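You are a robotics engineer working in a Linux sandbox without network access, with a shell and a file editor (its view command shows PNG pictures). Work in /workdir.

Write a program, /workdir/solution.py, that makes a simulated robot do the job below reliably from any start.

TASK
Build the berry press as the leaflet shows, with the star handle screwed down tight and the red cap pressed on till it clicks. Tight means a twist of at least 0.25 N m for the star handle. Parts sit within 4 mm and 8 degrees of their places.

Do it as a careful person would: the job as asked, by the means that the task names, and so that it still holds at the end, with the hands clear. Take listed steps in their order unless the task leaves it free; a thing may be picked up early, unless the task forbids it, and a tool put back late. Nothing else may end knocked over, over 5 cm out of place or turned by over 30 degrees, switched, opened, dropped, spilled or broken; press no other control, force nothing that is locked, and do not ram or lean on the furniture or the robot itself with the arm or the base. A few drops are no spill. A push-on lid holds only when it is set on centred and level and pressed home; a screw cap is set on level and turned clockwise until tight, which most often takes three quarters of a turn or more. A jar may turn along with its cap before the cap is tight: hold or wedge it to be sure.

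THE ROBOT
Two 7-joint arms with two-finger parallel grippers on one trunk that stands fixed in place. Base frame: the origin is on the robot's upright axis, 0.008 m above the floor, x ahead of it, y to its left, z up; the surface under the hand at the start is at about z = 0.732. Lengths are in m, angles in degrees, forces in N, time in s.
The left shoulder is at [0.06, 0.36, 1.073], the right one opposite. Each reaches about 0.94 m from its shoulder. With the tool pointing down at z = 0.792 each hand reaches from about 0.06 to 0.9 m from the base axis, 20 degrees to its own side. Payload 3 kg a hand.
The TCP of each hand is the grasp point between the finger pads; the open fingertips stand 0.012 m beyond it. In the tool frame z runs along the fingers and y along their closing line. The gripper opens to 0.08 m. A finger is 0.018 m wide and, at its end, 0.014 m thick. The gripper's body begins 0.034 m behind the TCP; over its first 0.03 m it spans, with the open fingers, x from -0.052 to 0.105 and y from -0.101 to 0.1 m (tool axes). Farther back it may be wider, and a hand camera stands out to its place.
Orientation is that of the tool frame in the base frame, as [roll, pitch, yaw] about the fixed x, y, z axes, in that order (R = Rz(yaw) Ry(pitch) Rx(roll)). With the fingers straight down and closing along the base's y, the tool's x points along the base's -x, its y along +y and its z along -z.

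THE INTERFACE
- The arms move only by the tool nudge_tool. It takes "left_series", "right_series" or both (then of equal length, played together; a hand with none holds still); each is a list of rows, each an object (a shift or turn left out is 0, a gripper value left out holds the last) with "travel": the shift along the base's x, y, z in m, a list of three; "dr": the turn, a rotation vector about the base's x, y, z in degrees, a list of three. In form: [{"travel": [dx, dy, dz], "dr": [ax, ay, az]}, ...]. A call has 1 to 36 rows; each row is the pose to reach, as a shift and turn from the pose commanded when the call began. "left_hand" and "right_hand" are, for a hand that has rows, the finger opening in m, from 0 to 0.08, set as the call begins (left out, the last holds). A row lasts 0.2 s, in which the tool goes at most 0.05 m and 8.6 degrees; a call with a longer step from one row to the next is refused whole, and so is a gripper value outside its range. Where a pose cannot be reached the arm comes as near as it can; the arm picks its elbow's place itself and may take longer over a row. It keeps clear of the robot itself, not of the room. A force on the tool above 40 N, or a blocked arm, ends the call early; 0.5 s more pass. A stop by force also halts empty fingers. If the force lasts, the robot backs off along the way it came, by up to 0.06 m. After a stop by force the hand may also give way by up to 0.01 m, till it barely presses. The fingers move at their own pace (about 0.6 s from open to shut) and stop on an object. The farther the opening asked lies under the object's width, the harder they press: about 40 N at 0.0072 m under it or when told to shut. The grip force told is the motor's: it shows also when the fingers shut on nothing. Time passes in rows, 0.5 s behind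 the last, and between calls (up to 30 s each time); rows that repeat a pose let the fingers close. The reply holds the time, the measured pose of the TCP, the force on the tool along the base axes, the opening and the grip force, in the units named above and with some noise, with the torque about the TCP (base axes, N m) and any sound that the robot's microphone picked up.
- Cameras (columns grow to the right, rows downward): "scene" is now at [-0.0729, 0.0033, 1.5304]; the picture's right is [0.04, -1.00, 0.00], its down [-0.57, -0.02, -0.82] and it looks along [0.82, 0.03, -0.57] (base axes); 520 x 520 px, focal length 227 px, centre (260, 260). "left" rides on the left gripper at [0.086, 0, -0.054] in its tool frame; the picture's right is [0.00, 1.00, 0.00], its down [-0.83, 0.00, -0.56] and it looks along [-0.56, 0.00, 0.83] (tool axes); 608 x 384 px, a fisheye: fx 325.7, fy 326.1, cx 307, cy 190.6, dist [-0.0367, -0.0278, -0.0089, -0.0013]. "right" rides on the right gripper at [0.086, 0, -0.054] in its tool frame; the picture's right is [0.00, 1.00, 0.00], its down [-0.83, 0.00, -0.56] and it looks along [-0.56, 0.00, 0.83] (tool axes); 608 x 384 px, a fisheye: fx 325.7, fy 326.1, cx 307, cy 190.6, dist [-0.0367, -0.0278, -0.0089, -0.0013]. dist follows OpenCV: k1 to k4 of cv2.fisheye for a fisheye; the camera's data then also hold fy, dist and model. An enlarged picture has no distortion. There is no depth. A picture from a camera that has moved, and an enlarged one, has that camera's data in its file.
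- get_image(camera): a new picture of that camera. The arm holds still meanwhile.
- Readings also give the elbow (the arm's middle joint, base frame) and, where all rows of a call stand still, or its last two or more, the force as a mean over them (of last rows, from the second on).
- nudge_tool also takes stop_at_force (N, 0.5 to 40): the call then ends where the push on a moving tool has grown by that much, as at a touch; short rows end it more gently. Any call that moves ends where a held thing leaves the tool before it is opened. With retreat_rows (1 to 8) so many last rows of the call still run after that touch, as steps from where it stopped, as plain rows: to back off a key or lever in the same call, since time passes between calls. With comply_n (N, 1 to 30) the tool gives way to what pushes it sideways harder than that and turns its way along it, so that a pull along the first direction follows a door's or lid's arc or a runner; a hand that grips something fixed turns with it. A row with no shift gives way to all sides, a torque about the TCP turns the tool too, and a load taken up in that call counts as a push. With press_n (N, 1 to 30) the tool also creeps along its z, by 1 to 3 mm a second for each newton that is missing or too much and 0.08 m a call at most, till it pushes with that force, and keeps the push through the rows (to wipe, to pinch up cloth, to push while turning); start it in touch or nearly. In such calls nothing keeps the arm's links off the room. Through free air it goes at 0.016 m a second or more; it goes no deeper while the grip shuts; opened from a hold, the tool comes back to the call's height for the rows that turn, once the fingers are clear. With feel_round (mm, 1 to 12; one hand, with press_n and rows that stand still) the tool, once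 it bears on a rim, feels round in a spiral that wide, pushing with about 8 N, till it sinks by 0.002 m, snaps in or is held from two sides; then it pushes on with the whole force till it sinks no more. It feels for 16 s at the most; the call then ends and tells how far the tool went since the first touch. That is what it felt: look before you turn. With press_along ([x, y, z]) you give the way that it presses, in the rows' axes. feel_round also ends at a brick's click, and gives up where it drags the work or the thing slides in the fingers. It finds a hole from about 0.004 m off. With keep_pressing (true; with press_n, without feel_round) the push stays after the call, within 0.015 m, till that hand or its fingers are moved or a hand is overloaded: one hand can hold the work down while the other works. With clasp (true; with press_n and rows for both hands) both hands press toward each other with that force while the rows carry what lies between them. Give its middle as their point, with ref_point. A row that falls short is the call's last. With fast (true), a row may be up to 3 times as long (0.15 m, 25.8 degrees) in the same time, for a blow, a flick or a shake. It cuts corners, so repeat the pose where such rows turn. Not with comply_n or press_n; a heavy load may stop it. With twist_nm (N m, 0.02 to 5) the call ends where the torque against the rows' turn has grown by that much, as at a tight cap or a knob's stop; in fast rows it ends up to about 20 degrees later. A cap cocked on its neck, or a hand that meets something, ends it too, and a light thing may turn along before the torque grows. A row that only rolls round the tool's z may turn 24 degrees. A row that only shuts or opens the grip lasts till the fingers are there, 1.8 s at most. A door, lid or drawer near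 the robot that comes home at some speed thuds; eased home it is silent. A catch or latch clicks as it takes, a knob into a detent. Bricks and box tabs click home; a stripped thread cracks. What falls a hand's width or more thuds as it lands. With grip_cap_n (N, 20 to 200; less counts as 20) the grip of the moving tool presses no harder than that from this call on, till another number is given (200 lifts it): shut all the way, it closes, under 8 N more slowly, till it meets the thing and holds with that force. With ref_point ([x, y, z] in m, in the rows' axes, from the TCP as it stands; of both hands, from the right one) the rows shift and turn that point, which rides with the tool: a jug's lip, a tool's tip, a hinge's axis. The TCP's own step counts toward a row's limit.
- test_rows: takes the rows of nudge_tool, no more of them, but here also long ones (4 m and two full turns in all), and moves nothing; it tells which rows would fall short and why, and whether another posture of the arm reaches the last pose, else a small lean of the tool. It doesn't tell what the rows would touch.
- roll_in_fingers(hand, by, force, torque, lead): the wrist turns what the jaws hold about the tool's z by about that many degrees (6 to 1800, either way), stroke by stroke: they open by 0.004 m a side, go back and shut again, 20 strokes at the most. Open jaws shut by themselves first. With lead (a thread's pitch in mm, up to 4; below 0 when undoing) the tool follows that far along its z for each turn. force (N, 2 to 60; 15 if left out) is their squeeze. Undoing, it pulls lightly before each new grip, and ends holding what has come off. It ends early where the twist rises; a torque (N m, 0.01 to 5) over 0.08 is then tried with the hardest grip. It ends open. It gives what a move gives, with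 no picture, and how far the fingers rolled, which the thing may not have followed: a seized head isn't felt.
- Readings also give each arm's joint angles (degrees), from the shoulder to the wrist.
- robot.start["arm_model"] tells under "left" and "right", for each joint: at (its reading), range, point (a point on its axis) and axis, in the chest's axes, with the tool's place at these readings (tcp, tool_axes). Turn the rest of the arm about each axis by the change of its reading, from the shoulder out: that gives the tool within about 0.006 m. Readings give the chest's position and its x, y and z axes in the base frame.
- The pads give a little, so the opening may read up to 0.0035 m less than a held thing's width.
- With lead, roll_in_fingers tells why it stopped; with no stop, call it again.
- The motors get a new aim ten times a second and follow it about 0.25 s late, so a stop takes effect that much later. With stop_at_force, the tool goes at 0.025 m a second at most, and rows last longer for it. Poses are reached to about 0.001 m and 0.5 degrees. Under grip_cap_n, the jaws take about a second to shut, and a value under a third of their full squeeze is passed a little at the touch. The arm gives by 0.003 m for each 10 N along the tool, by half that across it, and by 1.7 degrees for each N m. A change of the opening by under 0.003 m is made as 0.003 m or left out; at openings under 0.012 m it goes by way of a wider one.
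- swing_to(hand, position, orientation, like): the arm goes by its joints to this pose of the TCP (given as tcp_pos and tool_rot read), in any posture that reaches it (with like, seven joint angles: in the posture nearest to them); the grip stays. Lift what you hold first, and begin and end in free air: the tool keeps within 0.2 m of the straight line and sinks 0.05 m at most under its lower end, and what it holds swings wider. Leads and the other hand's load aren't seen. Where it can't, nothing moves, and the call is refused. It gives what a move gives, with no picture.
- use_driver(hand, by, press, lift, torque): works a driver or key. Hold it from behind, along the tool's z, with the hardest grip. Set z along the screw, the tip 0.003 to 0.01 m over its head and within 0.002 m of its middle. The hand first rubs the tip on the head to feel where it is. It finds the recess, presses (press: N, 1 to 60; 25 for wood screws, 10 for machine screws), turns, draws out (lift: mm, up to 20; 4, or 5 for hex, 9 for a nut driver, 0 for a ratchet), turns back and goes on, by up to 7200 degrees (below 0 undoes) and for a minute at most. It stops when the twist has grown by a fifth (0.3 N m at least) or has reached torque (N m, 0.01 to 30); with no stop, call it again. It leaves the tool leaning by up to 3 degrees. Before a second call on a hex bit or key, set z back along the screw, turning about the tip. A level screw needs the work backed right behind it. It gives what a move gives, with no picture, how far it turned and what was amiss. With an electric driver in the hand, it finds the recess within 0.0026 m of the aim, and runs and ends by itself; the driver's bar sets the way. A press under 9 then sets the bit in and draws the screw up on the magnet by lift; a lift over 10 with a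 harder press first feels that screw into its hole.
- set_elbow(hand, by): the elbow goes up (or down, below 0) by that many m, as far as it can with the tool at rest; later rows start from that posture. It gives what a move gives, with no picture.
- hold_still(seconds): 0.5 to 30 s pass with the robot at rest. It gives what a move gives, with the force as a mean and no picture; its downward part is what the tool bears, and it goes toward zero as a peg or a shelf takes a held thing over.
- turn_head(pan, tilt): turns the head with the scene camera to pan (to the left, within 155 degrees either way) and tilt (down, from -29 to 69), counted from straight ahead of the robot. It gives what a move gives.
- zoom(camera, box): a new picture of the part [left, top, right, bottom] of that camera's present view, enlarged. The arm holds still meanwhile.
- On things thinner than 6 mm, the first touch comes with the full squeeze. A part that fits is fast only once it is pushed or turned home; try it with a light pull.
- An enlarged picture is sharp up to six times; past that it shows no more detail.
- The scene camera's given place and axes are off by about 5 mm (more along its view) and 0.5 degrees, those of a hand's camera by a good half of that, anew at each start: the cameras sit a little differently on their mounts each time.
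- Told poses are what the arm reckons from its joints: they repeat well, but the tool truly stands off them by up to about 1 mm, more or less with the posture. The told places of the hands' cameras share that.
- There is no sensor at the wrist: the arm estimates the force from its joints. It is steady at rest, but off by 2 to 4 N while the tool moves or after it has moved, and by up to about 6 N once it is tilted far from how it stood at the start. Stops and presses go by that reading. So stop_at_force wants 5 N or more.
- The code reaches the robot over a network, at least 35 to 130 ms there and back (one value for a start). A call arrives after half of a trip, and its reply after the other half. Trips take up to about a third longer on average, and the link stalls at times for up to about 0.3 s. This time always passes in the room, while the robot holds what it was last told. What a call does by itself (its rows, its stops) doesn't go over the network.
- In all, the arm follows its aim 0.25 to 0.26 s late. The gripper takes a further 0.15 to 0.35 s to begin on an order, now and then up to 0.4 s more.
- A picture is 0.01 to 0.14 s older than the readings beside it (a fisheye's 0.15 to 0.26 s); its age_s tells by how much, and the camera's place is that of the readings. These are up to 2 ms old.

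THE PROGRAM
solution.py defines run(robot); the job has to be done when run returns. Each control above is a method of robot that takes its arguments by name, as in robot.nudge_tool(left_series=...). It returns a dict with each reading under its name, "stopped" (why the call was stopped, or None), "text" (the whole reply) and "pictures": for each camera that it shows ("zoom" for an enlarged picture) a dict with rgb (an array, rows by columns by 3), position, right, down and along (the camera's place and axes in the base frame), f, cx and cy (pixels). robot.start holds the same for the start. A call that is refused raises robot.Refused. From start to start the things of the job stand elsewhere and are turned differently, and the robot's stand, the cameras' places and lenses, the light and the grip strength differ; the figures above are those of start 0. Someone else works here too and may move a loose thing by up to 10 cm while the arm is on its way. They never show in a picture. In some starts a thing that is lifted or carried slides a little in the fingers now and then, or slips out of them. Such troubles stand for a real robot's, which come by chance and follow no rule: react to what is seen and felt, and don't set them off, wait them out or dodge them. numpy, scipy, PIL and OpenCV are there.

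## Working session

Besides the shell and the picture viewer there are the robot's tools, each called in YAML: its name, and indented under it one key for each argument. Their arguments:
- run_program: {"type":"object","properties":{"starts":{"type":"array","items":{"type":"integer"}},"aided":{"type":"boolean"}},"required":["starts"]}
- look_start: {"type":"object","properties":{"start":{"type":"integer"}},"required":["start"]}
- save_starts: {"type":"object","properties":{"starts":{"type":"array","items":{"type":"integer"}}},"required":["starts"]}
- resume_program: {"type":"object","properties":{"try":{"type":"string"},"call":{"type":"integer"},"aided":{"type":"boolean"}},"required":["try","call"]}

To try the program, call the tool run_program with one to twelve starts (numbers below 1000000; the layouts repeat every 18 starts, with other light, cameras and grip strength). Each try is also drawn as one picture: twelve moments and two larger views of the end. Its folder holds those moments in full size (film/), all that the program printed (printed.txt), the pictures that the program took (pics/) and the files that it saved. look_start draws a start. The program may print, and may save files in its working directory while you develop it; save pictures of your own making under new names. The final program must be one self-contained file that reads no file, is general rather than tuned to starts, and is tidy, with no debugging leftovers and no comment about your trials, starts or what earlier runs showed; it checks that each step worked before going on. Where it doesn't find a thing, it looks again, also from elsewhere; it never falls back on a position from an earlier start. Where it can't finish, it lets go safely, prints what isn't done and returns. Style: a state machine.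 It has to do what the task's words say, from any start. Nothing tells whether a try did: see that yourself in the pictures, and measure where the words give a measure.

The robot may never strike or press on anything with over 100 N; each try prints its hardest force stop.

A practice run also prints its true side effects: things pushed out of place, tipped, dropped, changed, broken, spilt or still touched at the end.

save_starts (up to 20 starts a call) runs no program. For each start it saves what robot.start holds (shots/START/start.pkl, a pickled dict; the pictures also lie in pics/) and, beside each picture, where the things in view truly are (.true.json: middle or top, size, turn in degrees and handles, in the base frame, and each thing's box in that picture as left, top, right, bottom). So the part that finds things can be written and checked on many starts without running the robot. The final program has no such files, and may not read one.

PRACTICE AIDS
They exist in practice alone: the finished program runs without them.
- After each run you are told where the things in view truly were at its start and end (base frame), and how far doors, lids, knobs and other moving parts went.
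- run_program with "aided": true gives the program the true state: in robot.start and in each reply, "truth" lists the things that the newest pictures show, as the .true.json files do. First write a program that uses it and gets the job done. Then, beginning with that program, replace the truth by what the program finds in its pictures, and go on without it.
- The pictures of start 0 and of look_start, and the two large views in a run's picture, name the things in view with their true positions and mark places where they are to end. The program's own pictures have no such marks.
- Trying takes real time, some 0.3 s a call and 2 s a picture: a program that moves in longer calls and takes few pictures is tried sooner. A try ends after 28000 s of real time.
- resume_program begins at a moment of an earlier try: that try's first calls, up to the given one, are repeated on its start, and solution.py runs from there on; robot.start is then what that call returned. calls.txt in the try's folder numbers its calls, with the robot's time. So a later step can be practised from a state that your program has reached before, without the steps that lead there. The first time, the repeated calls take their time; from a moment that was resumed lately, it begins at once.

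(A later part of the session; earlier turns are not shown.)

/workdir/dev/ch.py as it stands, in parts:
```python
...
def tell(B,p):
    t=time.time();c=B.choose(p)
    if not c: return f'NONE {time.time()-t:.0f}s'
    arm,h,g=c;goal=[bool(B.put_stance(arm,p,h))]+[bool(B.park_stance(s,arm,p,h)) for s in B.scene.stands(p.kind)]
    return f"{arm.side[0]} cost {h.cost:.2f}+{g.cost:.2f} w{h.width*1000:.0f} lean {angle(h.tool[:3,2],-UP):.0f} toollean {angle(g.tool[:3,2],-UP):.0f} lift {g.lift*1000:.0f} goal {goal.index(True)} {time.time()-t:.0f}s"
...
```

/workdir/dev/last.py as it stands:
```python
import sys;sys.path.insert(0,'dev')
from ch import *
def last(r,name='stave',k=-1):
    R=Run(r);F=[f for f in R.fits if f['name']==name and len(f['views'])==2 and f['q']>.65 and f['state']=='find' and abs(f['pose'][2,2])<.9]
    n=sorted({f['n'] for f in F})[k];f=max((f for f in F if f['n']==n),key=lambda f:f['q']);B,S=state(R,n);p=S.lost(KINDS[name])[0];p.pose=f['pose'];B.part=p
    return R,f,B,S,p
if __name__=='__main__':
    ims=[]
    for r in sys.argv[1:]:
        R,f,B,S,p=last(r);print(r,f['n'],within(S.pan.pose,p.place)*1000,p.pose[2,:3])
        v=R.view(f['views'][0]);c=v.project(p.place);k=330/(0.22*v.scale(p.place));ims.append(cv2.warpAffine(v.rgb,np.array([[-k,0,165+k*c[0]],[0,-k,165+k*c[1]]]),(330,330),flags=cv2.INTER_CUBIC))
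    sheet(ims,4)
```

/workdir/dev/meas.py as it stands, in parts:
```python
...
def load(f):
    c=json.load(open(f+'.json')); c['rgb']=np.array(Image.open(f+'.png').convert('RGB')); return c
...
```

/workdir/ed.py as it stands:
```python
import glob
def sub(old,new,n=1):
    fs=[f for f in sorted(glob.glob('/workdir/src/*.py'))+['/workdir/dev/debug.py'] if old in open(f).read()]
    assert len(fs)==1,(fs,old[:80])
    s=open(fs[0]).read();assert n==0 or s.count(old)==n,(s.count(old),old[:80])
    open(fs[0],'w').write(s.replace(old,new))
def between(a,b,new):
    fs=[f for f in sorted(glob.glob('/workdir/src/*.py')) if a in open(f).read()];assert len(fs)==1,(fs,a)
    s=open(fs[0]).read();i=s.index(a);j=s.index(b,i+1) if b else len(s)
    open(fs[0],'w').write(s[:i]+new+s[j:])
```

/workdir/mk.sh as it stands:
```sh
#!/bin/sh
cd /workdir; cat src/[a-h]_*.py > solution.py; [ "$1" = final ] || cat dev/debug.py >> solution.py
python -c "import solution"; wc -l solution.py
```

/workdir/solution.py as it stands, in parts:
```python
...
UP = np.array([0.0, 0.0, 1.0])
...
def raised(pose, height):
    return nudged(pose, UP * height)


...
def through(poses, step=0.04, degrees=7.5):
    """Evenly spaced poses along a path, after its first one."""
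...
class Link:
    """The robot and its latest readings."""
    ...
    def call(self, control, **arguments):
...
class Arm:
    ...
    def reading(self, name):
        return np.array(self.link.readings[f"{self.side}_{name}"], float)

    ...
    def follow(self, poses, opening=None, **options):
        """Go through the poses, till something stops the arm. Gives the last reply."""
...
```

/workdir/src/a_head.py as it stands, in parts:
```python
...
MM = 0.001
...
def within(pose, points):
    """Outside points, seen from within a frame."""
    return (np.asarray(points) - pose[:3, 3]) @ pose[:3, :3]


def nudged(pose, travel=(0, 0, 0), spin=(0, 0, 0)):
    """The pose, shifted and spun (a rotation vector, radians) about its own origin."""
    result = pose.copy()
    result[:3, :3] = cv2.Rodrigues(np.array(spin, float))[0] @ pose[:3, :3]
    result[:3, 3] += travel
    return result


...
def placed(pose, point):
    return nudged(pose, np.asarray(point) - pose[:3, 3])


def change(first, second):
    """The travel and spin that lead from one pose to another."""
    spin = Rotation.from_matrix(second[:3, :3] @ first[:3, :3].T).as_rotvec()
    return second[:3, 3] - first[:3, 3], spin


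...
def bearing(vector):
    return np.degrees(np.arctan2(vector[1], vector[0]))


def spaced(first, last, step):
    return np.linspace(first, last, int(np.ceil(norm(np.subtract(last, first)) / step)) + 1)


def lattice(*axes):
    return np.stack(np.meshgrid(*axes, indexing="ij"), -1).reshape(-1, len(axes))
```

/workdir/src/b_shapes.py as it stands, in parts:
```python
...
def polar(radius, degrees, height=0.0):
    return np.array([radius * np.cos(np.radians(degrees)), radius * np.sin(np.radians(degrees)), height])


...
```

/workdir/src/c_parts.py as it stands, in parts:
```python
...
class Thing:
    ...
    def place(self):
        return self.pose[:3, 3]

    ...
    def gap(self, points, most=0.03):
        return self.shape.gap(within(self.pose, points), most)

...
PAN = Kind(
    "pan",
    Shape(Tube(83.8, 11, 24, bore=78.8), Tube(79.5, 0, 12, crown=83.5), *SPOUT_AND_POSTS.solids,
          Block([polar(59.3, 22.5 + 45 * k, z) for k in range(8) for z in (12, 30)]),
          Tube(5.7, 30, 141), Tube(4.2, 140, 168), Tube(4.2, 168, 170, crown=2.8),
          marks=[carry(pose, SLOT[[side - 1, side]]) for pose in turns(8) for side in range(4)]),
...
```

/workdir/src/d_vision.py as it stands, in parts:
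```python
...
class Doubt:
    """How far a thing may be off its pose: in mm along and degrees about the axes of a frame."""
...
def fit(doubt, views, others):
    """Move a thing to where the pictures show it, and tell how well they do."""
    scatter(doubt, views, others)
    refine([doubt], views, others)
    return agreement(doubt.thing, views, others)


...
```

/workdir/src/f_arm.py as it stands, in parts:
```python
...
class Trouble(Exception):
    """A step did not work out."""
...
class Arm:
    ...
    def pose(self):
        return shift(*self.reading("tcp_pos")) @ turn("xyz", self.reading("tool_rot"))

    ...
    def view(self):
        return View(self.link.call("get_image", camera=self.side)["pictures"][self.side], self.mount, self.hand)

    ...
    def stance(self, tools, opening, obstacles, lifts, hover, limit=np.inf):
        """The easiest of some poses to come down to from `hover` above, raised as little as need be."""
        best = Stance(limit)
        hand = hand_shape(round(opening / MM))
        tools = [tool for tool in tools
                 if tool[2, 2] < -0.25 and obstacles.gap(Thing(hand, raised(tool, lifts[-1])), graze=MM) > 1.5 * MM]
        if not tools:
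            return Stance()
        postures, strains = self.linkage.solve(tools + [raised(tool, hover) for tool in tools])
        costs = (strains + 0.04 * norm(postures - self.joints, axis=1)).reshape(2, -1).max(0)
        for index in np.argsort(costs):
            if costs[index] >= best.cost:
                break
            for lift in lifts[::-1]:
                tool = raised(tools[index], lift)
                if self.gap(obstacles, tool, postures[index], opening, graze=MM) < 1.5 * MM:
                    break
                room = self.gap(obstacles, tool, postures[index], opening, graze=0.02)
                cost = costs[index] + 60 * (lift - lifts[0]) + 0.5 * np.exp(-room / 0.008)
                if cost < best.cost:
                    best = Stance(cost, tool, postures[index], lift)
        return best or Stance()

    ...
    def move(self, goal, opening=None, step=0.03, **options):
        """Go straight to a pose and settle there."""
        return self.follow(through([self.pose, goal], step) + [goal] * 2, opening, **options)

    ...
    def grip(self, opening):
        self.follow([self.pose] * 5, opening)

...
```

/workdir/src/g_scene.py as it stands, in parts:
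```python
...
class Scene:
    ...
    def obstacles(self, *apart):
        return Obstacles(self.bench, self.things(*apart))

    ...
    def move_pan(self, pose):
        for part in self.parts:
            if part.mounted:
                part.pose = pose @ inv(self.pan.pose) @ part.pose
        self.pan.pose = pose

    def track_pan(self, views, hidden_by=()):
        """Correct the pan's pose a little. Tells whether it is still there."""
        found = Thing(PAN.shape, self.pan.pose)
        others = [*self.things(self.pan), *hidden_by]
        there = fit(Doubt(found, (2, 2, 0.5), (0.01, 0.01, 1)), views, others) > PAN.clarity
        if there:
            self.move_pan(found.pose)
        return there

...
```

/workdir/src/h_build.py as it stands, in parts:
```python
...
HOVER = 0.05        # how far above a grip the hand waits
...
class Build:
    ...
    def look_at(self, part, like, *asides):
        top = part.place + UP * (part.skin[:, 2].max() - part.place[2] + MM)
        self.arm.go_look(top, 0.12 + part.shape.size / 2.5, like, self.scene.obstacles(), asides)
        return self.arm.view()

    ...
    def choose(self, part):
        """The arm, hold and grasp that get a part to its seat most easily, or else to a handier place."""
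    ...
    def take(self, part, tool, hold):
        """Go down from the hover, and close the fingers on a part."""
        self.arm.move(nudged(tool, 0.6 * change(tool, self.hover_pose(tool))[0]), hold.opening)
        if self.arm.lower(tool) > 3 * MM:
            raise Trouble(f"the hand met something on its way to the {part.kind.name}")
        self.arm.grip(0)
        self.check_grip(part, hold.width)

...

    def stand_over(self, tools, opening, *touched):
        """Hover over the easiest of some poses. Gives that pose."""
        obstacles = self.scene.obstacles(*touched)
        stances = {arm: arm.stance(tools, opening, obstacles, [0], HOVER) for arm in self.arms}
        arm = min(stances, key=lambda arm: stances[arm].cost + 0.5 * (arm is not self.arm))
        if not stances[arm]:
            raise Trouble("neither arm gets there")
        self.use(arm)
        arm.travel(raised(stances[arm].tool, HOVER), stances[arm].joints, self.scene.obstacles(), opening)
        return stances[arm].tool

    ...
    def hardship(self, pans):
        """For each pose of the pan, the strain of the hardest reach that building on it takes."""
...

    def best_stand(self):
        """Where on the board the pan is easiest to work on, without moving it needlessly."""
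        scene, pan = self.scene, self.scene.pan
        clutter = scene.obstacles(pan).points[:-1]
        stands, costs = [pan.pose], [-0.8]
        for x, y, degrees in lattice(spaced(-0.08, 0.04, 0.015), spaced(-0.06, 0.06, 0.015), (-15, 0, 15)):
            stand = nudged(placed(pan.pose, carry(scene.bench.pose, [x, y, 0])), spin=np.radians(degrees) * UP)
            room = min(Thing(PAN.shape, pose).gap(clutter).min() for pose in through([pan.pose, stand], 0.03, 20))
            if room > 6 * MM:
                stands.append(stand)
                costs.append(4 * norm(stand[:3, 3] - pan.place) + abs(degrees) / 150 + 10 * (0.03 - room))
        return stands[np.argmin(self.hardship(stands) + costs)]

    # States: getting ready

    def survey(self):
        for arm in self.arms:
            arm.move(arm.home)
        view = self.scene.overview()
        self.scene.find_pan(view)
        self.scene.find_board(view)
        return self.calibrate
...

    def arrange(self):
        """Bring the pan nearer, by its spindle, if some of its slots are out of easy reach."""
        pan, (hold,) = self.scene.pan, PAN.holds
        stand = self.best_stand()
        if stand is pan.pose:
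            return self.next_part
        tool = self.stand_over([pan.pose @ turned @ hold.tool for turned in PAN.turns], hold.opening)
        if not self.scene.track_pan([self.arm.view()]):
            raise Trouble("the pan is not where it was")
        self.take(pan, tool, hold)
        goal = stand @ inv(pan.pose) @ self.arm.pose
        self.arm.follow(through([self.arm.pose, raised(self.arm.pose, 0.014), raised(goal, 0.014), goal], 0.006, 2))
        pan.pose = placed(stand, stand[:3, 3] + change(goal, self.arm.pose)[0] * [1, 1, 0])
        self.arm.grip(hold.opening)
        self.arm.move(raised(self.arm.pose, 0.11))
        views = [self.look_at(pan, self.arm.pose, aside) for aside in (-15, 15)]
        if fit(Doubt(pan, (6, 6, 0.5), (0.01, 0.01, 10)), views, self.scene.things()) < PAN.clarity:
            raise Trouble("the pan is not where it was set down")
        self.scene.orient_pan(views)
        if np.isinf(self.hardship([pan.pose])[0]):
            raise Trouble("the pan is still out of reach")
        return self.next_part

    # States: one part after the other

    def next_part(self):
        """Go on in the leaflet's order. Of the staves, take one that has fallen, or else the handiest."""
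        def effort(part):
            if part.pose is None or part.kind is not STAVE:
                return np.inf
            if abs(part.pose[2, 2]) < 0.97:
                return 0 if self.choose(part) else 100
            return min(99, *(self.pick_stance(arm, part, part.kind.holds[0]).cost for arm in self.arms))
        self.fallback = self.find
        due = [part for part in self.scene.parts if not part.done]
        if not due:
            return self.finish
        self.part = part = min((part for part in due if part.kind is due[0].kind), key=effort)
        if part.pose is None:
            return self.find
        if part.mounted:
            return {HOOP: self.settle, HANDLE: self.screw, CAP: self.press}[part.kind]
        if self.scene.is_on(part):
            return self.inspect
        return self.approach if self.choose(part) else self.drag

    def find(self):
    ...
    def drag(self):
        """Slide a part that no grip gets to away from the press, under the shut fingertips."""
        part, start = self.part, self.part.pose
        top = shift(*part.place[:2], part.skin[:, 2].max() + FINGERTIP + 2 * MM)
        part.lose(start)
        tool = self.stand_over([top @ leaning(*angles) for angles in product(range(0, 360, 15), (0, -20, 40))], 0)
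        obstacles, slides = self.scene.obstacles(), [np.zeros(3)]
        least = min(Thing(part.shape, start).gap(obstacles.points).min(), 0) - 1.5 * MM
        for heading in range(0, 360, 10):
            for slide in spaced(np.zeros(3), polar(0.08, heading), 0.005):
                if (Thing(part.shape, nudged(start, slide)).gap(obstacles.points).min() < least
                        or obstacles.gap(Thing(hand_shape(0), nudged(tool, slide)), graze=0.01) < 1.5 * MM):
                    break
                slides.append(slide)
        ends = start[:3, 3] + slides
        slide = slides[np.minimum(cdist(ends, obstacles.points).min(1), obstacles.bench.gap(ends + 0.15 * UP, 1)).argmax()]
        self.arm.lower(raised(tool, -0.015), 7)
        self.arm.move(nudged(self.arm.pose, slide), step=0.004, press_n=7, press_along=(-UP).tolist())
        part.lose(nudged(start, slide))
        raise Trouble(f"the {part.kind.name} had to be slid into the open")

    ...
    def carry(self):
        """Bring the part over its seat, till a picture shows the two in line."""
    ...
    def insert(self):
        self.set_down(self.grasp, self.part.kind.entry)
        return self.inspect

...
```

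```bash
cd /workdir && grep -B3 -A3 '# 319 nudge' runs/040_start205/printed.txt | cut -c1-260; sed -n 315,321p runs/040_start205/calls.txt; for r in 226 210 206; do grep -B6 -m1 '^inspect:' runs/040_start$r/printed.txt | cut -c1-190; done; export OMP_NUM_THREADS=1; python dev/cal.py 040_start206 2>&1 | tail -5 | cut -c1-250; cat dev/cal.py
```

```text
      #308 fit stave v2 q0.56 moved [ 0.7  4.1 -3.2] [ 5.  -2.2 -1.4] tilt 35/90 err [109.3 103.2  22. ]
      #316 fit stave v2 q0.80 moved [0.3 0.8 1.5] [ 1.3 -1.3  2.8] tilt 89/90 err [-0.7  0.7  0.9]
      #316 fit stave v2 q0.83 moved [0.3 0.8 1.5] [ 1.2 -1.2  2.7] tilt 91/90 err [-0.7  0.7  0.9]
    630.2 # 319 nudge_tool ['stops so far: 1, the hardest at 40 N', 'stopped in row 19 (left hand): the force on the tool passed its limit at 40 N (the readings are from after the stop)'] [0.7458, 0.1807, 0.7964] [-0.1, -1.0, -1.6] 0.0099
    631.4 # 320 nudge_tool ['stops so far: 1, the hardest at 40 N'] [0.7462, 0.1805, 0.7961] [-1.3, 1.4, 8.0] 0.0002
drag: the stave had to be slid into the open
631.4 # 320 RECOVER stave l [-17  52  32  99 -32  21 -16] w 0.0002 cpu 190 
315 589.4 s nudge_tool
316 589.6 s get_image
317 619.7 s test_rows
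318 625.5 s nudge_tool
319 630.2 s nudge_tool
320 631.4 s nudge_tool
321 634.0 s nudge_tool
      #168 fit stave v1 q0.91 moved [-0.6  0.1  1.1] [ 0.   0.4 -0.2] tilt 0/0 err [-0.1  0.4 -0. ]
      #168 fit pan v1 q0.78 moved [0.9 0.7 0.1] [-0.   0.   0.1] tilt 0/0 err [-0.1  1.  -0.4]
280.9 # 169 INSERT stave l [10 50  9 74 22 70 56] w 0.0082 cpu 40 cost 0.68 lift 1 hold -1
287.5 # 172 INSPECT stave l [10 48  9 74 22 73 56] w 0.0162 cpu 40 
      #178 fit pan v2 q0.80 moved [-0.5 -0.7 -0.1] [-0.  -0.  -0.2] tilt 0/0 err [-0.6  0.3 -0.5]
      #178 fit stave v2 q0.44 moved [-0.4  0.2  0.5] [0.3 0.8 0.1] tilt 1/0 err [-1.1  0.7  0.5]
inspect: the stave is not where it should be
      #299 fit pan v1 q0.77 moved [ 0.6  0.3 -0.1] [ 0. -0. -0.] tilt 0/0 err [0.8 0.9 0.2]
560.7 # 300 INSERT stave l [ -24   42   43  110   41   36 -116] w 0.0281 cpu 169 cost 1.24 lift 9 hold -1
566.5 # 303 INSPECT stave l [ -24   38   44  110   40   39 -113] w 0.0359 cpu 169 
      #309 fit pan v2 q0.64 moved [ 0.3  0.1 -0.1] [ 0. -0.  0.] tilt 0/0 err [1.1 0.9 0.1]
      #309 fit stave v2 q0.83 moved [-0.   0.4  5.2] [ 0.3 -0.4 -0.4] tilt 1/180 err [0.2 0.6 8.2]
      misfit [0.3 8.1 0.6] | -0 0 0 0 180 -0 -0
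inspect: the stave is 0 mm beside and 8 mm above its seat
883.0 # 427 INSPECT stave l [  -3   47   30   88   38   49 -110] w 0.0356 cpu 391 
    885.5 # 429 nudge_tool ['stops so far: 1, the hardest at 40 N'] [0.7635, 0.035, 0.8977] [-1.7, 0.1, -1.5] 0.0798
    888.0 # 432 nudge_tool ['stops so far: 1, the hardest at 40 N'] [0.658, 0.0548, 0.8959] [-1.1, 0.3, -2.0] 0.0798
      #433 fit pan v2 q0.64 moved [ 0.1  0.  -0. ] [ 0.   0.  -0.1] tilt 0/0 err [ 1.1  0.5 -0.6]
      #433 fit stave v2 q0.79 moved [-0.1  0.2  2.2] [-0.2  0.2  0. ] tilt 0/180 err [0.6 0.9 4.5]
      misfit [0.5 5.  0.4] | -180 0 0 180 0 -0 -0
inspect: the stave is 0 mm beside and 5 mm above its seat
040_start206 head 0.88 [-1.6 -0.6 -1.3  0.1] cal 0.63 [-0.3 -0.6 -0.7 -0.1] staves [-1.5  0.7 -0.7] 1.9 head mount [ 0.4 -0.4 -4.9] 15
import sys;sys.path.insert(0,'dev')
from lg import *
for r in sys.argv[1:]:
    R=Run(r);t0=time.time()
    hv=[n for n,l in R.log.items() if l['state']=='calibrate' and l['cam']!='scene']
    P=[x for x in R.log[hv[0]]['truth'] if 'pan' in x['name']][0];pan=shift(*P['centre'])@turn('z',P['yaw'])@shift(0,.012,-.085)
    o=[max(n for n,l in R.log.items() if l['state']==s and 'zoom' in l['file']) for s in('survey','calibrate')]
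    S=Scene(None);M={c:Thing(None,np.eye(4)) for c in('left','right')};M['scene']=S.mount
    def V(n): v=R.view(n);v.mount=M[R.log[n]['cam']];return v
    v=V(o[0]);S.find_pan(v);s=f"{r} head {agreement(S.pan,[v],[]):.2f} {err(S.pan.pose,pan)[[0,1,2,5]]}";S.find_board(v)
    vs=[V(o[1])]+[V(n) for n in hv];q=calibrate(S.pan,vs,S.things());S.orient_pan(vs[1:]);S.find_board(vs[0])
    T=np.array([x['centre'] for l in R.log.values() if l['state']=='calibrate' for x in l['truth'] or [] if 'stave' in x['name']])
    e=[(p.place-T[norm(T-p.place,axis=1).argmin()])*1000 for p in S.parts[:8]]
    print(s,f'cal {q:.2f}',err(S.pan.pose,pan)[[0,1,2,5]],'staves',np.mean(e,0).round(1),np.abs(e).max().round(1),'head mount',err(S.mount.pose,np.eye(4))[:3],round(time.time()-t0),flush=True)
```

```bash
cd /workdir && export OMP_NUM_THREADS=1; cat > /tmp/t.py <<'E'
import sys;sys.path.insert(0,'dev')
from last import *
for r,nm in ('040_start210','stave'),('040_start203','stave'),('040_start205','stave'),('040_start206','spacer'),('040_start226','stave'):
    R,f,B,S,p=last(r,nm);start=p.pose;O=S.obstacles(p);print(r,within(S.pan.pose,p.place)*1000,p.pose[2,:3],'gap',p.gap(O.points).min()*1000)
    least = min(p.gap(O.points).min(), 0) - 1.5 * MM;out=[]
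    for heading in range(0, 360, 20):
        out.append(next((round(norm(s)*1000) for s in spaced(np.zeros(3), polar(0.08, heading), 0.005) if Thing(p.shape, nudged(start, s)).gap(O.points).min() < least),99))
    print(out)
    P=S.pan.pose;away=bearing(S.pan.place-p.place)
    for d in .015,.03,.045:
        S.move_pan(nudged(P,polar(d,away)));print('  ',d,tell(B,p))
E
python /tmp/t.py 2>&1 | cut -c1-200
```

```text
040_start210 [-99.47  -8.85   5.45] [1.   0.09 0.02] gap 2.0208408180483977
[99, 55, 35, 25, 25, 20, 30, 40, 65, 99, 20, 10, 10, 10, 10, 10, 10, 15]
   0.015 NONE 1s
   0.03 l cost 3.00+1.49 w29 lean 65 toollean 26 lift 3 goal 1 2s
   0.045 l cost 3.00+1.49 w29 lean 65 toollean 26 lift 3 goal 1 2s
040_start203 [-79.77  75.98   5.5 ] [-1.    0.04  0.  ] gap 6.242854931099684
[99, 99, 99, 35, 40, 45, 35, 80, 60, 20, 15, 15, 10, 15, 15, 25, 99, 99]
   0.015 NONE 2s
   0.03 l cost 6.65+2.07 w29 lean 90 toollean 2 lift 0 goal 2 2s
   0.045 l cost 6.40+1.56 w29 lean 90 toollean 2 lift 0 goal 2 2s
040_start205 [-88.56  13.98  13.8 ] [-0.07  1.    0.01] gap 0.5735386437066186
[99, 50, 40, 30, 25, 25, 30, 40, 99, 99, 10, 5, 5, 5, 5, 5, 5, 10]
   0.015 NONE 1s
   0.03 l cost 10.25+1.66 w9 lean 50 toollean 40 lift 0 goal 0 2s
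   0.045 l cost 1.00+1.25 w9 lean 54 toollean 36 lift 1 goal 0 0s
040_start206 [117.01  18.52  23.7 ] [-0.99 -0.15  0.01] gap 11.271111602631743
[99, 99, 25, 20, 15, 15, 15, 20, 99, 99, 99, 99, 99, 99, 99, 99, 99, 99]
   0.015 l cost 6.45+1.58 w46 lean 30 toollean 60 lift 2 goal 1 2s
   0.03 l cost 0.40+1.28 w46 lean 54 toollean 36 lift 0 goal 0 1s
   0.045 l cost 0.40+1.18 w46 lean 54 toollean 36 lift 0 goal 0 2s
040_start226 [100.72  34.44   5.99] [-1.   -0.08 -0.02] gap 7.254617243768575
[99, 99, 99, 45, 55, 40, 40, 35, 20, 15, 15, 15, 15, 20, 35, 99, 99, 99]
   0.015 NONE 1s
   0.03 NONE 1s
   0.045 l cost 3.00+1.29 w29 lean 50 toollean 39 lift 0 goal 1 2s
```

```bash
cd /workdir && ./mk.sh final; cat >> solution.py <<'E'

def run(robot):
    r=robot.start;L=Link(robot)
    import pickle
    L.readings={**pickle.load(open('/workdir/shots/0/start.pkl','rb')),**r}
    a=Arm(L,'left');p=a.pose
    def say(x): print(x,a.reading('tcp_pos'),a.reading('tool_rot'),a.reading('contact_force'),a.reading('torque'),a.opening)
    say('start');L.call('get_image',camera='left')
    g=nudged(p,[-.028,.017,0],np.radians(-15)*UP)
    P=through([p,raised(p,.014),raised(g,.014),g],.006,2)
    for i in range(0,len(P),2):
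        x=a.follow(P[i:i+2]);say(x['stopped'])
        if i in(4,6): L.call('get_image',camera='left')
E
```

```text
1698 solution.py
```

resume_program:
  try: "040_start206"
  call: 112
  aided: true

```text
start 206: the program ran to its end; ended at 173 s after 10 calls; force stops 2, the hardest at 52 N; side effects: bp pan is still touched; picture: runs/041_start206/film.png
truly, at the start (base frame, m): berry press pan middle [0.696, -0.06, 0.83], turned -94.0 degrees; oak stave middle [0.763, 0.08, 0.79], turned -94.0 degrees; oak stave middle [0.767, 0.132, 0.79], turned -94.0 degrees; oak stave middle [0.771, 0.184, 0.79], turned -94.0 degrees; oak stave middle [0.775, 0.236, 0.79], turned -94.0 degrees; oak stave middle [0.664, 0.088, 0.79], turned -94.0 degrees; oak stave middle [0.668, 0.139, 0.79], turned -94.0 degrees; oak stave middle [0.671, 0.191, 0.79], turned -94.0 degrees; oak stave middle [0.675, 0.243, 0.79], turned -94.0 degrees; basket hoop middle [0.745, -0.244, 0.754], turned -94.0 degrees; pressing plate middle [0.719, -0.466, 0.764], turned 178.0 degrees; spacer block middle [0.587, -0.236, 0.767], turned -123.0 degrees; thrust washer middle [0.738, -0.364, 0.75], turned 55.0 degrees; star handle middle [0.628, -0.424, 0.757], turned 23.0 degrees; spindle cap middle [0.666, 0.326, 0.755], turned -112.0 degrees; press parts board middle [0.703, -0.061, 0.747], turned -94.0 degrees
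truly, at the end (base frame, m): berry press pan middle [0.669, -0.05, 0.83], turned -108.0 degrees; oak stave middle [0.763, 0.08, 0.79], turned -94.0 degrees; oak stave middle [0.767, 0.132, 0.79], turned -94.0 degrees; oak stave middle [0.771, 0.184, 0.79], turned -94.0 degrees; oak stave middle [0.775, 0.236, 0.79], turned -94.0 degrees; oak stave middle [0.664, 0.088, 0.79], turned -94.0 degrees; oak stave middle [0.667, 0.14, 0.79], turned -94.0 degrees; oak stave middle [0.671, 0.191, 0.79], turned -94.0 degrees; oak stave middle [0.675, 0.243, 0.79], turned -94.0 degrees; basket hoop middle [0.744, -0.244, 0.754], turned -94.0 degrees; pressing plate middle [0.719, -0.466, 0.764], turned 178.0 degrees; spacer block middle [0.587, -0.236, 0.767], turned -123.0 degrees; thrust washer middle [0.738, -0.364, 0.75], turned 55.0 degrees; star handle middle [0.628, -0.424, 0.757], turned 23.0 degrees; spindle cap middle [0.666, 0.326, 0.755], turned -112.0 degrees; press parts board middle [0.703, -0.061, 0.747], turned -94.0 degrees
start [ 0.708  -0.061   0.8339] [179.9 -48.1  26.3] [-1.4  1.5 -1.3] [-0.27 -0.34 -0.26] 0.0115
None [ 0.7068 -0.0606  0.834 ] [-179.8  -47.9   26. ] [ -0.7  -1.2 -22.9] [-0.16 -0.58 -0.21] 0.0115
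None [ 0.7051 -0.0569  0.8623] [179.7 -48.2  23.6] [-4.7  6.9 -2.5] [-0.14 -0.58 -0.36] 0.0116
None [ 0.7041 -0.0571  0.8625] [179.1 -48.8  20.5] [17.6 -6.  17.7] [ 0.16 -0.25 -0.3 ] 0.0116
stopped in row 2 (left hand): the force on the tool passed its limit at 52 N (the readings are from after the stop); the commanded pose is now the measured one [ 0.7016 -0.0576  0.8593] [179.5 -49.2  18.8] [  2.   -2.4 -10.6] [ 0.1   0.16 -0.1 ] 0.0116
None [ 0.684  -0.0516  0.8595] [179.3 -48.8  12.4] [ 13.1 -13.7   6. ] [ 0.25 -0.12 -0.23] 0.0116
stopped in row 2 (left hand): the force on the tool passed its limit at 48 N (the readings are from after the stop); the commanded pose is now the measured one [ 0.6806 -0.054   0.8581] [179.5 -48.8  10.5] [-4.3 -4.6 -4.4] [ 0.22 -0.5  -0.2 ] 0.0115
None [ 0.6806 -0.054   0.858 ] [178.8 -49.1  11.6] [ -1.5 -14.7  28.3] [ 0.3  -0.26 -0.38] 0.0118
```

```bash
cd /workdir && ls runs/041_start206/pics | head; python - <<'E'
from PIL import Image
import glob
fs=[f for f in sorted(glob.glob('/workdir/runs/041_start206/pics/*left.png'))][-3:]
im=Image.new('RGB',(456*len(fs),288))
for i,f in enumerate(fs): im.paste(Image.open(f).rotate(180).resize((456,288)),(456*i,0))
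im.save('/workdir/a.png')
E
grep -l 'ARRANGE' runs/0[34]*/printed.txt | while read f; do grep -A6 ARRANGE $f | grep -q 'fit pan v1' && (echo $f; grep -A8 ARRANGE $f | grep -E 'fit pan|heard' | cut -c1-140); done
```

```text
135_left.json
135_left.png
140_left.json
140_left.png
142_left.json
142_left.png
runs/035_start119/printed.txt
      #54 fit pan v1 q0.94 moved [-0.3 -0.2 -0. ] [ 0. -0. -0.] tilt 0/0 err [-1.1  0.2 -0.1]
      #67 fit pan v2 q0.80 moved [ 0.9  1.4 -0. ] [ 0.   0.  -0.5] tilt 0/0 err [-0.5  0.6 -0.1]
runs/036_start182/printed.txt
      #59 fit pan v1 q0.93 moved [-0.5 -0.1 -0. ] [0. 0. 0.] tilt 0/0 err [-1.2 -0.8 -1.2]
      #71 fit pan v2 q0.87 moved [ 3.5 -0.3 -0. ] [0.  0.  0.8] tilt 0/0 err [-1.2 -1.  -1.2]
runs/037_start187/printed.txt
      #59 fit pan v1 q0.96 moved [ 0.2 -0.3  0.1] [-0.  -0.  -0.1] tilt 0/0 err [ 0.3 -0.3 -0.8]
      #71 fit pan v2 q0.90 moved [ 2.  -0.5 -0. ] [ 0.   0.  13.5] tilt 0/0 err [ 0.2 -0.1 -0.9]
runs/037_start188/printed.txt
      #59 fit pan v1 q0.93 moved [-0.4  0.2  0.1] [-0.  -0.  -0.1] tilt 0/0 err [ 0.  -0.3 -0.6]
      #71 fit pan v2 q0.79 moved [ 0.8 -0.1 -0. ] [ 0.   0.  16.2] tilt 0/0 err [-0.1 -0.3 -0.7]
runs/038_start191/printed.txt
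      #58 fit pan v1 q0.92 moved [-0.2 -0.4  0.1] [0.  0.  0.1] tilt 0/0 err [-0.1  0.2  0.1]
      #71 fit pan v2 q0.84 moved [-0.2  0.3  0. ] [-0.   0.  -0.7] tilt 0/0 err [ 0.  -0.3 -0. ]
runs/040_start205/printed.txt
      #60 fit pan v1 q0.89 moved [ 0.  -0.3  0.2] [ 0.  -0.  -0.2] tilt 0/0 err [-0.5  0.2 -0.9]
      #72 fit pan v2 q0.83 moved [1.1 0.7 0. ] [-0.   0.  15.5] tilt 0/0 err [-0.6  0.5 -1.1]
runs/040_start206/printed.txt
      #109 fit pan v1 q0.91 moved [-0.9 -0.6 -0.1] [ 0.  0. -0.] tilt 0/0 err [-1.2 -1.2 -0.9]
      #121 fit pan v2 q0.85 moved [-2.  1. -0.] [0.  0.  8.1] tilt 0/0 err [-1.7 -0.6 -0.8]
runs/040_start209/printed.txt
      #54 fit pan v1 q0.90 moved [-0.8 -0.7  0.1] [ 0. -0.  0.] tilt 0/0 err [-1.2 -0.4 -1. ]
      #66 fit pan v2 q0.78 moved [-0.4  0.7  0. ] [ 0.  -0.   0.1] tilt 0/0 err [-0.9 -0.4 -1.1]
```

View /workdir/a.png

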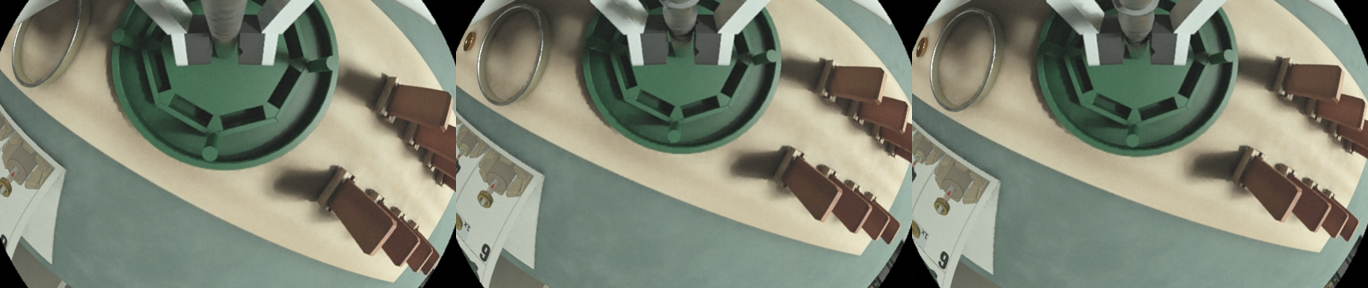

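```bash
cd /workdir && cat > solution.py <<'E'
import numpy as np
def run(robot):
    def go(t,n=2,**o):
        rows=[{'travel':(np.array(t)*min(1,(k+1)/n)/1000).tolist()} for k in range(n+3)]
        r=robot.nudge_tool(left_series=rows,**o);print(t,r['stopped'] and r['stopped'][:80],np.round(np.array(r['left_tcp_pos'])*1000,1),r['left_contact_force'],r['left_torque'],r['left_width'],r['left_grip_force'])
    def tr():
        print([(t['name'][-5:],t['centre'],t['tilt'],t['yaw']) for t in robot.get_image(camera='left')['truth'] if 'pan' in t['name'] or 'board' in t['name']])
    go([0,0,0]);tr()
    for k in range(7): go([-1.7,1,0])
    tr()
    for k in range(2): go([1.7,-1,0])
    for k in range(8): go([0,0,2])
    tr()
    for k in range(5): go([-1.7,1,0])
    tr()
E
```

```text
(no output)
```

resume_program:
  try: "040_start206"
  call: 112
  aided: true

```text
start 206: the program ran to its end; ended at 203 s after 27 calls; force stops 0; side effects: bp pan is still touched; picture: runs/042_start206/film.png
truly, at the start (base frame, m): berry press pan middle [0.696, -0.06, 0.83], turned -94.0 degrees; oak stave middle [0.763, 0.08, 0.79], turned -94.0 degrees; oak stave middle [0.767, 0.132, 0.79], turned -94.0 degrees; oak stave middle [0.771, 0.184, 0.79], turned -94.0 degrees; oak stave middle [0.775, 0.236, 0.79], turned -94.0 degrees; oak stave middle [0.664, 0.088, 0.79], turned -94.0 degrees; oak stave middle [0.668, 0.139, 0.79], turned -94.0 degrees; oak stave middle [0.671, 0.191, 0.79], turned -94.0 degrees; oak stave middle [0.675, 0.243, 0.79], turned -94.0 degrees; basket hoop middle [0.745, -0.244, 0.754], turned -94.0 degrees; pressing plate middle [0.719, -0.466, 0.764], turned 178.0 degrees; spacer block middle [0.587, -0.236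, 0.767], turned -123.0 degrees; thrust washer middle [0.738, -0.364, 0.75], turned 55.0 degrees; star handle middle [0.628, -0.424, 0.757], turned 23.0 degrees; spindle cap middle [0.666, 0.326, 0.755], turned -112.0 degrees; press parts board middle [0.703, -0.061, 0.747], turned -94.0 degrees
truly, at the end (base frame, m): berry press pan middle [0.68, -0.049, 0.836], turned -95.0 degrees; oak stave middle [0.763, 0.081, 0.79], turned -94.0 degrees; oak stave middle [0.767, 0.133, 0.79], turned -94.0 degrees; oak stave middle [0.771, 0.184, 0.79], turned -94.0 degrees; oak stave middle [0.774, 0.236, 0.79], turned -94.0 degrees; oak stave middle [0.663, 0.088, 0.79], turned -94.0 degrees; oak stave middle [0.667, 0.14, 0.79], turned -94.0 degrees; oak stave middle [0.671, 0.192, 0.79], turned -94.0 degrees; oak stave middle [0.675, 0.244, 0.79], turned -94.0 degrees; basket hoop middle [0.744, -0.244, 0.754], turned -94.0 degrees; pressing plate middle [0.719, -0.466, 0.764], turned 178.0 degrees; spacer block middle [0.586, -0.235, 0.767], turned -123.0 degrees; thrust washer middle [0.737, -0.364, 0.75], turned 55.0 degrees; star handle middle [0.628, -0.424, 0.757], turned 23.0 degrees; spindle cap middle [0.666, 0.326, 0.755], turned -112.0 degrees; press parts board middle [0.702, -0.06, 0.747], turned -94.0 degrees
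[0, 0, 0] None [708.  -61.  833.9] [-1.0, 1.4, -0.7] [-0.2, 0.05, -0.24] 0.0115 41.2
[('s pan', [0.696, -0.06, 0.83], 0, -94.0), ('board', [0.703, -0.061, 0.747], 0, -94.0)]
[-1.7, 1, 0] None [707.9 -60.9 833.9] [6.6, -4.2, -1.5] [-0.18, -0.29, -0.27] 0.0115 40.6
[-1.7, 1, 0] None [707.8 -60.9 833.9] [7.4, -5.3, -1.5] [-0.3, -0.54, -0.23] 0.0115 40.9
[-1.7, 1, 0] None [706.4 -60.6 834.1] [11.5, -7.3, -0.9] [-0.12, -0.15, -0.41] 0.0115 40.8
[-1.7, 1, 0] None [704.2 -59.3 834. ] [7.9, -5.8, -0.6] [-0.01, -0.01, -0.65] 0.0115 41.0
[-1.7, 1, 0] None [701.8 -57.7 834. ] [10.3, -6.7, -1.0] [-0.15, -0.02, -0.21] 0.0115 41.0
[-1.7, 1, 0] None [701.3 -57.6 834.1] [11.6, -7.3, -1.1] [-0.04, -0.08, -0.4] 0.0115 41.0
[-1.7, 1, 0] None [699.3 -56.3 834.1] [8.3, -5.1, -0.9] [-0.1, 0.09, -0.34] 0.0115 41.0
[('s pan', [0.688, -0.055, 0.83], 0, -95.0), ('board', [0.702, -0.06, 0.747], 0, -94.0)]
[1.7, -1, 0] None [699.2 -56.3 834.1] [6.0, -2.9, -0.9] [-0.23, -0.1, -0.36] 0.0115 41.4
[1.7, -1, 0] None [699.2 -56.3 834. ] [-0.3, 1.6, -0.9] [-0.45, -0.39, -0.31] 0.0115 40.5
[0, 0, 2] None [699.2 -56.3 834.1] [-1.0, 0.5, -8.6] [-0.4, -0.47, -0.3] 0.0115 40.7
[0, 0, 2] None [699.2 -56.3 834.1] [-3.0, -0.3, -15.1] [-0.3, -0.55, -0.34] 0.0115 41.1
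[0, 0, 2] None [699.3 -56.3 834.2] [-1.4, -1.3, -18.0] [-0.26, 0.0, -0.39] 0.0115 40.9
[0, 0, 2] None [699.2 -56.2 834.2] [-1.0, -2.0, -22.1] [-0.29, -0.37, -0.37] 0.0115 41.0
[0, 0, 2] None [700.2 -54.5 834.3] [-0.5, 1.1, -29.5] [0.0, -0.25, -0.38] 0.0115 40.8
[0, 0, 2] None [700.6 -54.7 836.7] [0.2, 1.2, -29.3] [-0.01, -0.14, -0.35] 0.0115 41.1
[0, 0, 2] None [700.5 -55.  838.6] [0.4, 1.1, -29.6] [-0.25, -0.2, -0.42] 0.0115 41.0
[0, 0, 2] None [700.8 -55.  841.1] [0.4, 0.8, -29.4] [-0.18, -0.22, -0.4] 0.0115 40.5
[('s pan', [0.689, -0.054, 0.837], 0, -95.0), ('board', [0.702, -0.06, 0.747], 0, -94.0)]
[-1.7, 1, 0] None [699.7 -54.4 840.5] [0.7, 0.5, -28.6] [-0.12, -0.15, -0.27] 0.0115 41.1
[-1.7, 1, 0] None [697.6 -53.3 840.4] [0.9, 0.9, -28.9] [-0.08, -0.16, -0.14] 0.0115 40.8
[-1.7, 1, 0] None [695.7 -52.1 840.1] [1.0, 0.8, -28.8] [-0.17, -0.18, -0.22] 0.0115 40.8
[-1.7, 1, 0] None [694.  -51.2 840.4] [1.1, 1.0, -29.4] [-0.07, -0.16, -0.29] 0.0115 41.1
[-1.7, 1, 0] None [692.1 -50.1 840.6] [1.2, 0.1, -29.3] [0.09, -0.21, -0.29] 0.0115 41.0
[('s pan', [0.68, -0.049, 0.836], 0, -95.0), ('board', [0.702, -0.06, 0.747], 0, -94.0)]
```

```bash
cd /workdir && export OMP_NUM_THREADS=1; python - <<'E'
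from ed import *
sub('''obstacles.bench.gap(ends + 0.15 * UP, 1)''','''obstacles.bench.gap(ends + 0.15 * UP, 0.15)''')
between('''    def best_stand(self):''','''    # States: getting ready''','''    def best_stand(self):
        """Where on the board the pan is easy to work on and clear of the next part, without moving it needlessly."""
        scene, pan = self.scene, self.scene.pan
        clutter = scene.obstacles(pan, *(part for part in scene.parts if part.mounted)).points[:-1]
        stands, costs = [pan.pose], [-0.8]
        for spot in carry(scene.bench.pose, lattice(spaced(-0.08, 0.04, 0.01), spaced(-0.08, 0.06, 0.01), [0])):
            stand = placed(pan.pose, [*spot[:2], pan.place[2]])
            room = min(Thing(PAN.shape, pose).gap(clutter).min() for pose in through([pan.pose, stand], 0.02))
            if room > 6 * MM:
                stands.append(stand)
                costs.append(4 * norm(spot - pan.place) + 10 * (0.03 - room))
        if self.part:
            costs += 150 * np.maximum(0.13 - cdist(np.array(stands)[:, :3, 3], self.part.skin).min(1), 0)
        return stands[np.argmin(self.hardship(stands) + costs)]

''')
sub("costs += 150 * np.maximum(","costs = costs + 150 * np.maximum(")
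between('''    def arrange(self):''','''    # States: one part after the other''','''    def arrange(self):
        """Slide the heavy pan by its spindle, if its slots are out of easy reach or a part lies too close to it."""
        scene, pan, (hold,) = self.scene, self.scene.pan, PAN.holds
        stand = self.best_stand()
        if stand is pan.pose:
            return self.drag if self.part else self.next_part
        tools = [pan.pose @ turned @ hold.tool for turned in PAN.turns]
        tool = self.stand_over(tools, hold.opening, lifts=spaced(0, 0.06, 0.005))
        if not scene.track_pan([self.arm.view()]):
            raise Trouble("the pan is not where it was")
        self.take(pan, tool, hold)
        start = self.arm.pose
        self.arm.move(nudged(start, stand[:3, 3] - pan.place + 2 * MM * UP), step=0.003)
        scene.move_pan(nudged(pan.pose, change(start, self.arm.pose)[0] * [1, 1, 0]))
        self.arm.grip(hold.opening)
        self.arm.move(raised(self.arm.pose, pan.place[2] + 0.2 - start[2, 3]))
        if not scene.track_pan([self.look_at(pan, self.arm.pose, aside) for aside in (-15, 15)], slack=3):
            raise Trouble("the pan is not where it was slid")
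        if np.isinf(self.hardship([pan.pose])[0]):
            raise Trouble("the pan is still out of reach")
        return self.next_part

''')
sub('''    def track_pan(self, views, hidden_by=()):''','''    def track_pan(self, views, hidden_by=(), slack=1):''')
sub('''fit(Doubt(found, (2, 2, 0.5), (0.01, 0.01, 1)), views, others)''','''fit(Doubt(found, (2 * slack, 2 * slack, 0.5), (0.01, 0.01, slack)), views, others)''')
sub('''    def stand_over(self, tools, opening, *touched):''','''    def stand_over(self, tools, opening, *touched, lifts=(0,)):''')
sub('''arm.stance(tools, opening, obstacles, [0], HOVER) for arm in self.arms}''','''arm.stance(tools, opening, obstacles, lifts, HOVER) for arm in self.arms}''')
sub('''        return self.approach if self.choose(part) else self.drag
''','''        if self.choose(part):
            return self.approach
        beside_pan = norm((part.place - self.scene.pan.place)[:2]) > PAN.shape.high[0]
        return self.arrange if beside_pan else self.drag
''')
sub('''"""Slide a part that no grip gets to away from the press, under the shut fingertips."""''','''"""Slide a part that no grip gets to into the open, under the shut fingertips."""''')
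sub('''.reshape(2, -1).max(0)
''','''.reshape(2, -1).max(0)
        costs += [min(1.2 * norm(change(self.pose, tool)[1]), 0.3) for tool in tools]
''')
E
./mk.sh; cat dev/dry.py; grep -n "def rows" -A8 src/f_arm.py | head -3
```

```text
1779 solution.py
import pickle,glob,json,sys,time
for f in sorted(glob.glob('/workdir/src/[a-h]_*.py')): exec(compile(open(f).read(),f,'exec'))
np.set_printoptions(suppress=True,linewidth=200,precision=2)
class R: pass
def make(s):
    r=R();r.start=pickle.load(open(f'/workdir/shots/{s}/start.pkl','rb'));B=Build(r);S=B.scene
    tr=json.load(open(f'/workdir/shots/{s}/pics/000_scene.true.json'))['things'];T={t['name'].split()[-1]:t for t in tr}
    z0=T['pan']['foot_top_z'][0];S.pan.pose=shift(*T['pan']['centre'][:2],z0)@turn('z',T['pan']['yaw'])@shift(0,.012)
    c=np.mean([t['centre'] for t in tr if 'stave' in t['name']],0)
    S.bench.pose=S.rack.pose=P=shift(c[0],c[1],z0)@turn('z',(T['stave']['yaw']%180)-90)@shift(0,-.223)
    for p,h in zip(S.parts,HOLDERS): p.pose=P@h
    for p,n in zip(S.parts[8:],'hoop plate block washer handle cap'.split()):
        if n not in T: continue
        t=T[n];q=within(P,t['centre']);k=np.argmin(abs(abs(q[:2])-[.128,.39]));o=P[:3,k]*np.sign(q[k])
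        p.pose=nudged(shift(*t['centre'])@turn('z',t['yaw']),spin=np.cross(UP,o)*np.radians(t['tilt']))
    S.bench.shape=Shape(BOARD,TABLE,Block(LEAFLET_CORNERS*[1.03,1.04,1.03]+[260,-260,-9]))
    def use(a): B.arm=a
    B.use=use
    return B,S
if __name__=='__main__':
  for s in sys.argv[1:]:
    B,S=make(s);t0=time.time();st=B.best_stand();d=change(S.pan.pose,st)
    o=f'{s:>3} {B.hardship([S.pan.pose,st])} {(d[0][:2]*1000).round()} {np.degrees(d[1][2]):.0f} {time.time()-t0:.0f}s |';S.pan.pose=st
    while B.next_part()==B.approach:
        p=B.part
        try:
            B.plan(p);put=B.put_stance(B.arm,p,B.hold)
            if not put: o+=' PARK';raise Trouble()
            p.seat=min(p.kind.seats,key=lambda s:norm((S.pan.pose@s-put.tool@inv(B.hold.tool))[:3,3]))
            o+=f' {B.arm.side[0]}{p.kind.holds.index(B.hold)}:{B.grasp.cost:.1f}/{put.cost-60*(put.lift-p.kind.proud-MM):.1f}/{put.lift*1000:.0f}'
        except Trouble as e: o+=' FAIL';p.seat=S.free_seats(p)[0]
        p.pose=S.pan.pose@p.seat;p.mounted=p.done=True
        if p.kind in(HOOP,CAP):
            try: o+=' clasp '+str([round(float(x.cost),1) for x in B.clasp_stances(S.pan.pose@HOOP.seats[0],S.first(HOOP)).values()])
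            except Trouble: o+=' NOCLASP'
    print(o,round(time.time()-t0),flush=True)
122:    def rows(self, poses):
123-        rows, spin, start = [], np.zeros(3), self.pose
124-        for pose in poses:
```

```bash
cd /workdir && export OMP_NUM_THREADS=1 OPENBLAS_NUM_THREADS=1; (timeout 560 python dev/dry.py 29 47 22 7 43 4 > /tmp/o1 2>&1 &  timeout 560 python dev/dry.py 56 55 11 8 25 61 > /tmp/o2 2>&1; wait); cat /tmp/o1 /tmp/o2 | sed -E 's#/[0-9]+ # #g' | cut -c1-260
```

```text
 29 [inf 1.6] [-111.   24.] 0 1s | l0:1.0/1.0 l4:0.9/2.2 l4:0.9/1.7 l4:0.8/1.1 l4:0.9/1.3 l4:0.8/1.0 l0:1.4/1.2 l1:2.4/1.7 r0:1.3/1.1 clasp [0.8, 0.9] r0:1.3/1.3 r0:0.8/1.2 r4:1.3/1.2 r2:0.5/0.7 21
 47 [ inf 1.59] [-111.   24.] 0 1s | l0:1.0/1.0 l4:0.9/2.3 l4:0.9/1.6 l4:0.8/1.0 l4:0.9/1.2 l0:1.2/1.0 l0:1.4/1.2 l1:2.5/1.8 r0:1.3/1.1 clasp [0.8, 0.9] r0:1.3/1.3 r0:0.7/1.2 r4:1.3/1.2 r2:0.5/0.7 l4:3.7/0.8 clasp [0.9, 0.8] 23
 22 [ inf 1.15] [-82.  36.] 0 1s | l0:1.1/1.1 l4:0.8/1.8 l4:0.9/1.5 l4:1.0/1.0 l4:1.0/1.3 l4:0.8/1.1 l0:1.3/2.2 r4:1.5/1.5 r4:1.0/1.1 clasp [0.9, 0.8] r0:0.8/1.2 r0:0.6/1.1 r4:0.2/0.7 r3:0.3/0.7 21
  7 [ inf 1.25] [-82.  32.] 0 1s | l4:0.9/0.9 l4:0.9/1.4 l4:1.0/2.2 l0:0.9/1.1 l0:0.9/1.0 l4:0.8/0.9 r0:1.1/0.9 l0:1.0/1.3 r4:0.7/0.9 clasp [0.7, 0.8] r0:0.7/1.0 r0:0.5/1.0 r0:0.5/1.0 r3:0.5/0.5 l3:0.2/0.6 clasp [0.8, 0.7] 29
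 43 [ inf 1.24] [-82.  32.] 0 1s | l4:0.9/0.9 l4:0.8/1.4 l4:1.0/2.2 l4:0.8/1.2 l0:0.9/1.0 l4:0.8/0.9 r0:1.1/0.9 l0:0.9/1.3 r4:0.7/0.9 clasp [0.7, 0.8] r0:0.7/1.0 r0:0.5/1.0 r0:0.5/0.9 r0:0.5/0.7 l3:0.2/0.6 clasp [0.8, 0.7] 29
  4 [ inf 0.82] [-53.  25.] 0 1s | l0:1.1/1.1 l4:1.0/1.3 l4:1.0/1.5 l4:0.9/1.0 l4:1.2/1.0 l4:0.9/1.1 l0:1.4/1.7 l0:1.4/1.7 r0:1.1/1.2 clasp [1.1, 0.9] r0:0.8/1.4 r0:0.7/1.3 r0:0.7/1.2 r2:0.6/1.0 l3:0.7/0.7 clasp [0.9, 1.1] 20
 56 [ inf 0.83] [-73.  15.] 0 1s | l4:0.9/0.9 l4:0.9/1.2 l4:0.9/1.1 l4:1.0/0.9 l4:1.1/0.9 l4:0.9/1.2 l0:1.6/1.8 l0:1.6/1.6 r4:0.9/1.0 clasp [0.8, 0.8] r0:0.9/1.1 r0:0.4/1.1 r0:0.7/1.1 r3:0.5/0.4 l3:0.7/0.5 clasp [0.8, 0.8] 25
 55 [0.9 0.9] [0. 0.] 0 1s | l4:0.8/1.0 l4:0.8/1.1 l4:0.8/1.8 l4:0.8/1.1 l4:0.9/0.9 l0:1.3/1.4 l0:1.4/1.0 l0:1.3/1.5 l4:1.3/1.0 clasp [0.9, 1.2] r0:1.3/2.1 l0:0.7/1.1 l0:1.1/1.0 l0:1.4/0.8 l3:0.3/0.5 clasp [0.9, 1.2] 19
 11 [2.27 0.79] [-30.   8.] 0 1s | l0:0.6/1.0 l4:0.6/1.3 l4:0.6/1.5 l4:0.7/1.1 l4:0.8/1.2 l0:1.3/0.9 l4:1.0/2.2 l4:1.0/1.1 r4:0.7/0.9 clasp [0.8, 0.8] r0:0.7/1.1 r0:0.5/1.0 r0:0.5/1.0 r0:0.5/0.7 l2:0.8/0.7 clasp [0.8, 0.8] 26
  8 [2.29 0.89] [-74.   9.] 0 1s | l4:1.0/0.9 l4:1.1/1.2 l4:0.8/2.1 l4:0.8/1.1 l4:1.0/1.0 l4:0.8/0.8 l4:0.9/1.2 l0:1.2/1.9 r4:0.7/1.0 clasp [0.8, 0.9] r0:0.7/1.0 r0:0.5/1.0 r4:0.3/0.6 r3:0.5/0.5 l3:0.3/0.4 clasp [0.9, 0.8] 27
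 25 [ inf 0.73] [-44.  18.] 0 2s | l4:1.0/0.9 l4:1.1/1.2 l0:1.4/1.4 l4:1.2/1.3 l4:0.9/0.9 l4:1.2/1.9 l4:1.0/1.2 l0:1.6/1.4 r4:1.0/1.3 clasp [0.9, 0.9] r0:0.9/1.4 r0:0.7/1.3 r0:0.6/1.2 r0:0.6/1.0 l3:0.2/0.6 clasp [0.9, 0.9] 21
 61 [0.7 0.7] [0. 0.] 0 1s | l4:1.0/1.0 l4:1.2/1.1 l4:1.6/1.6 l0:1.6/1.3 l4:1.3/0.9 l4:1.2/1.7 l4:1.1/1.1 l0:2.0/1.5 l4:1.6/1.0 clasp [0.9, 0.9] r0:0.8/1.6 r0:0.7/1.4 r0:0.6/1.3 r0:0.6/1.0 l3:0.2/0.5 clasp [0.9, 0.9] 20
```

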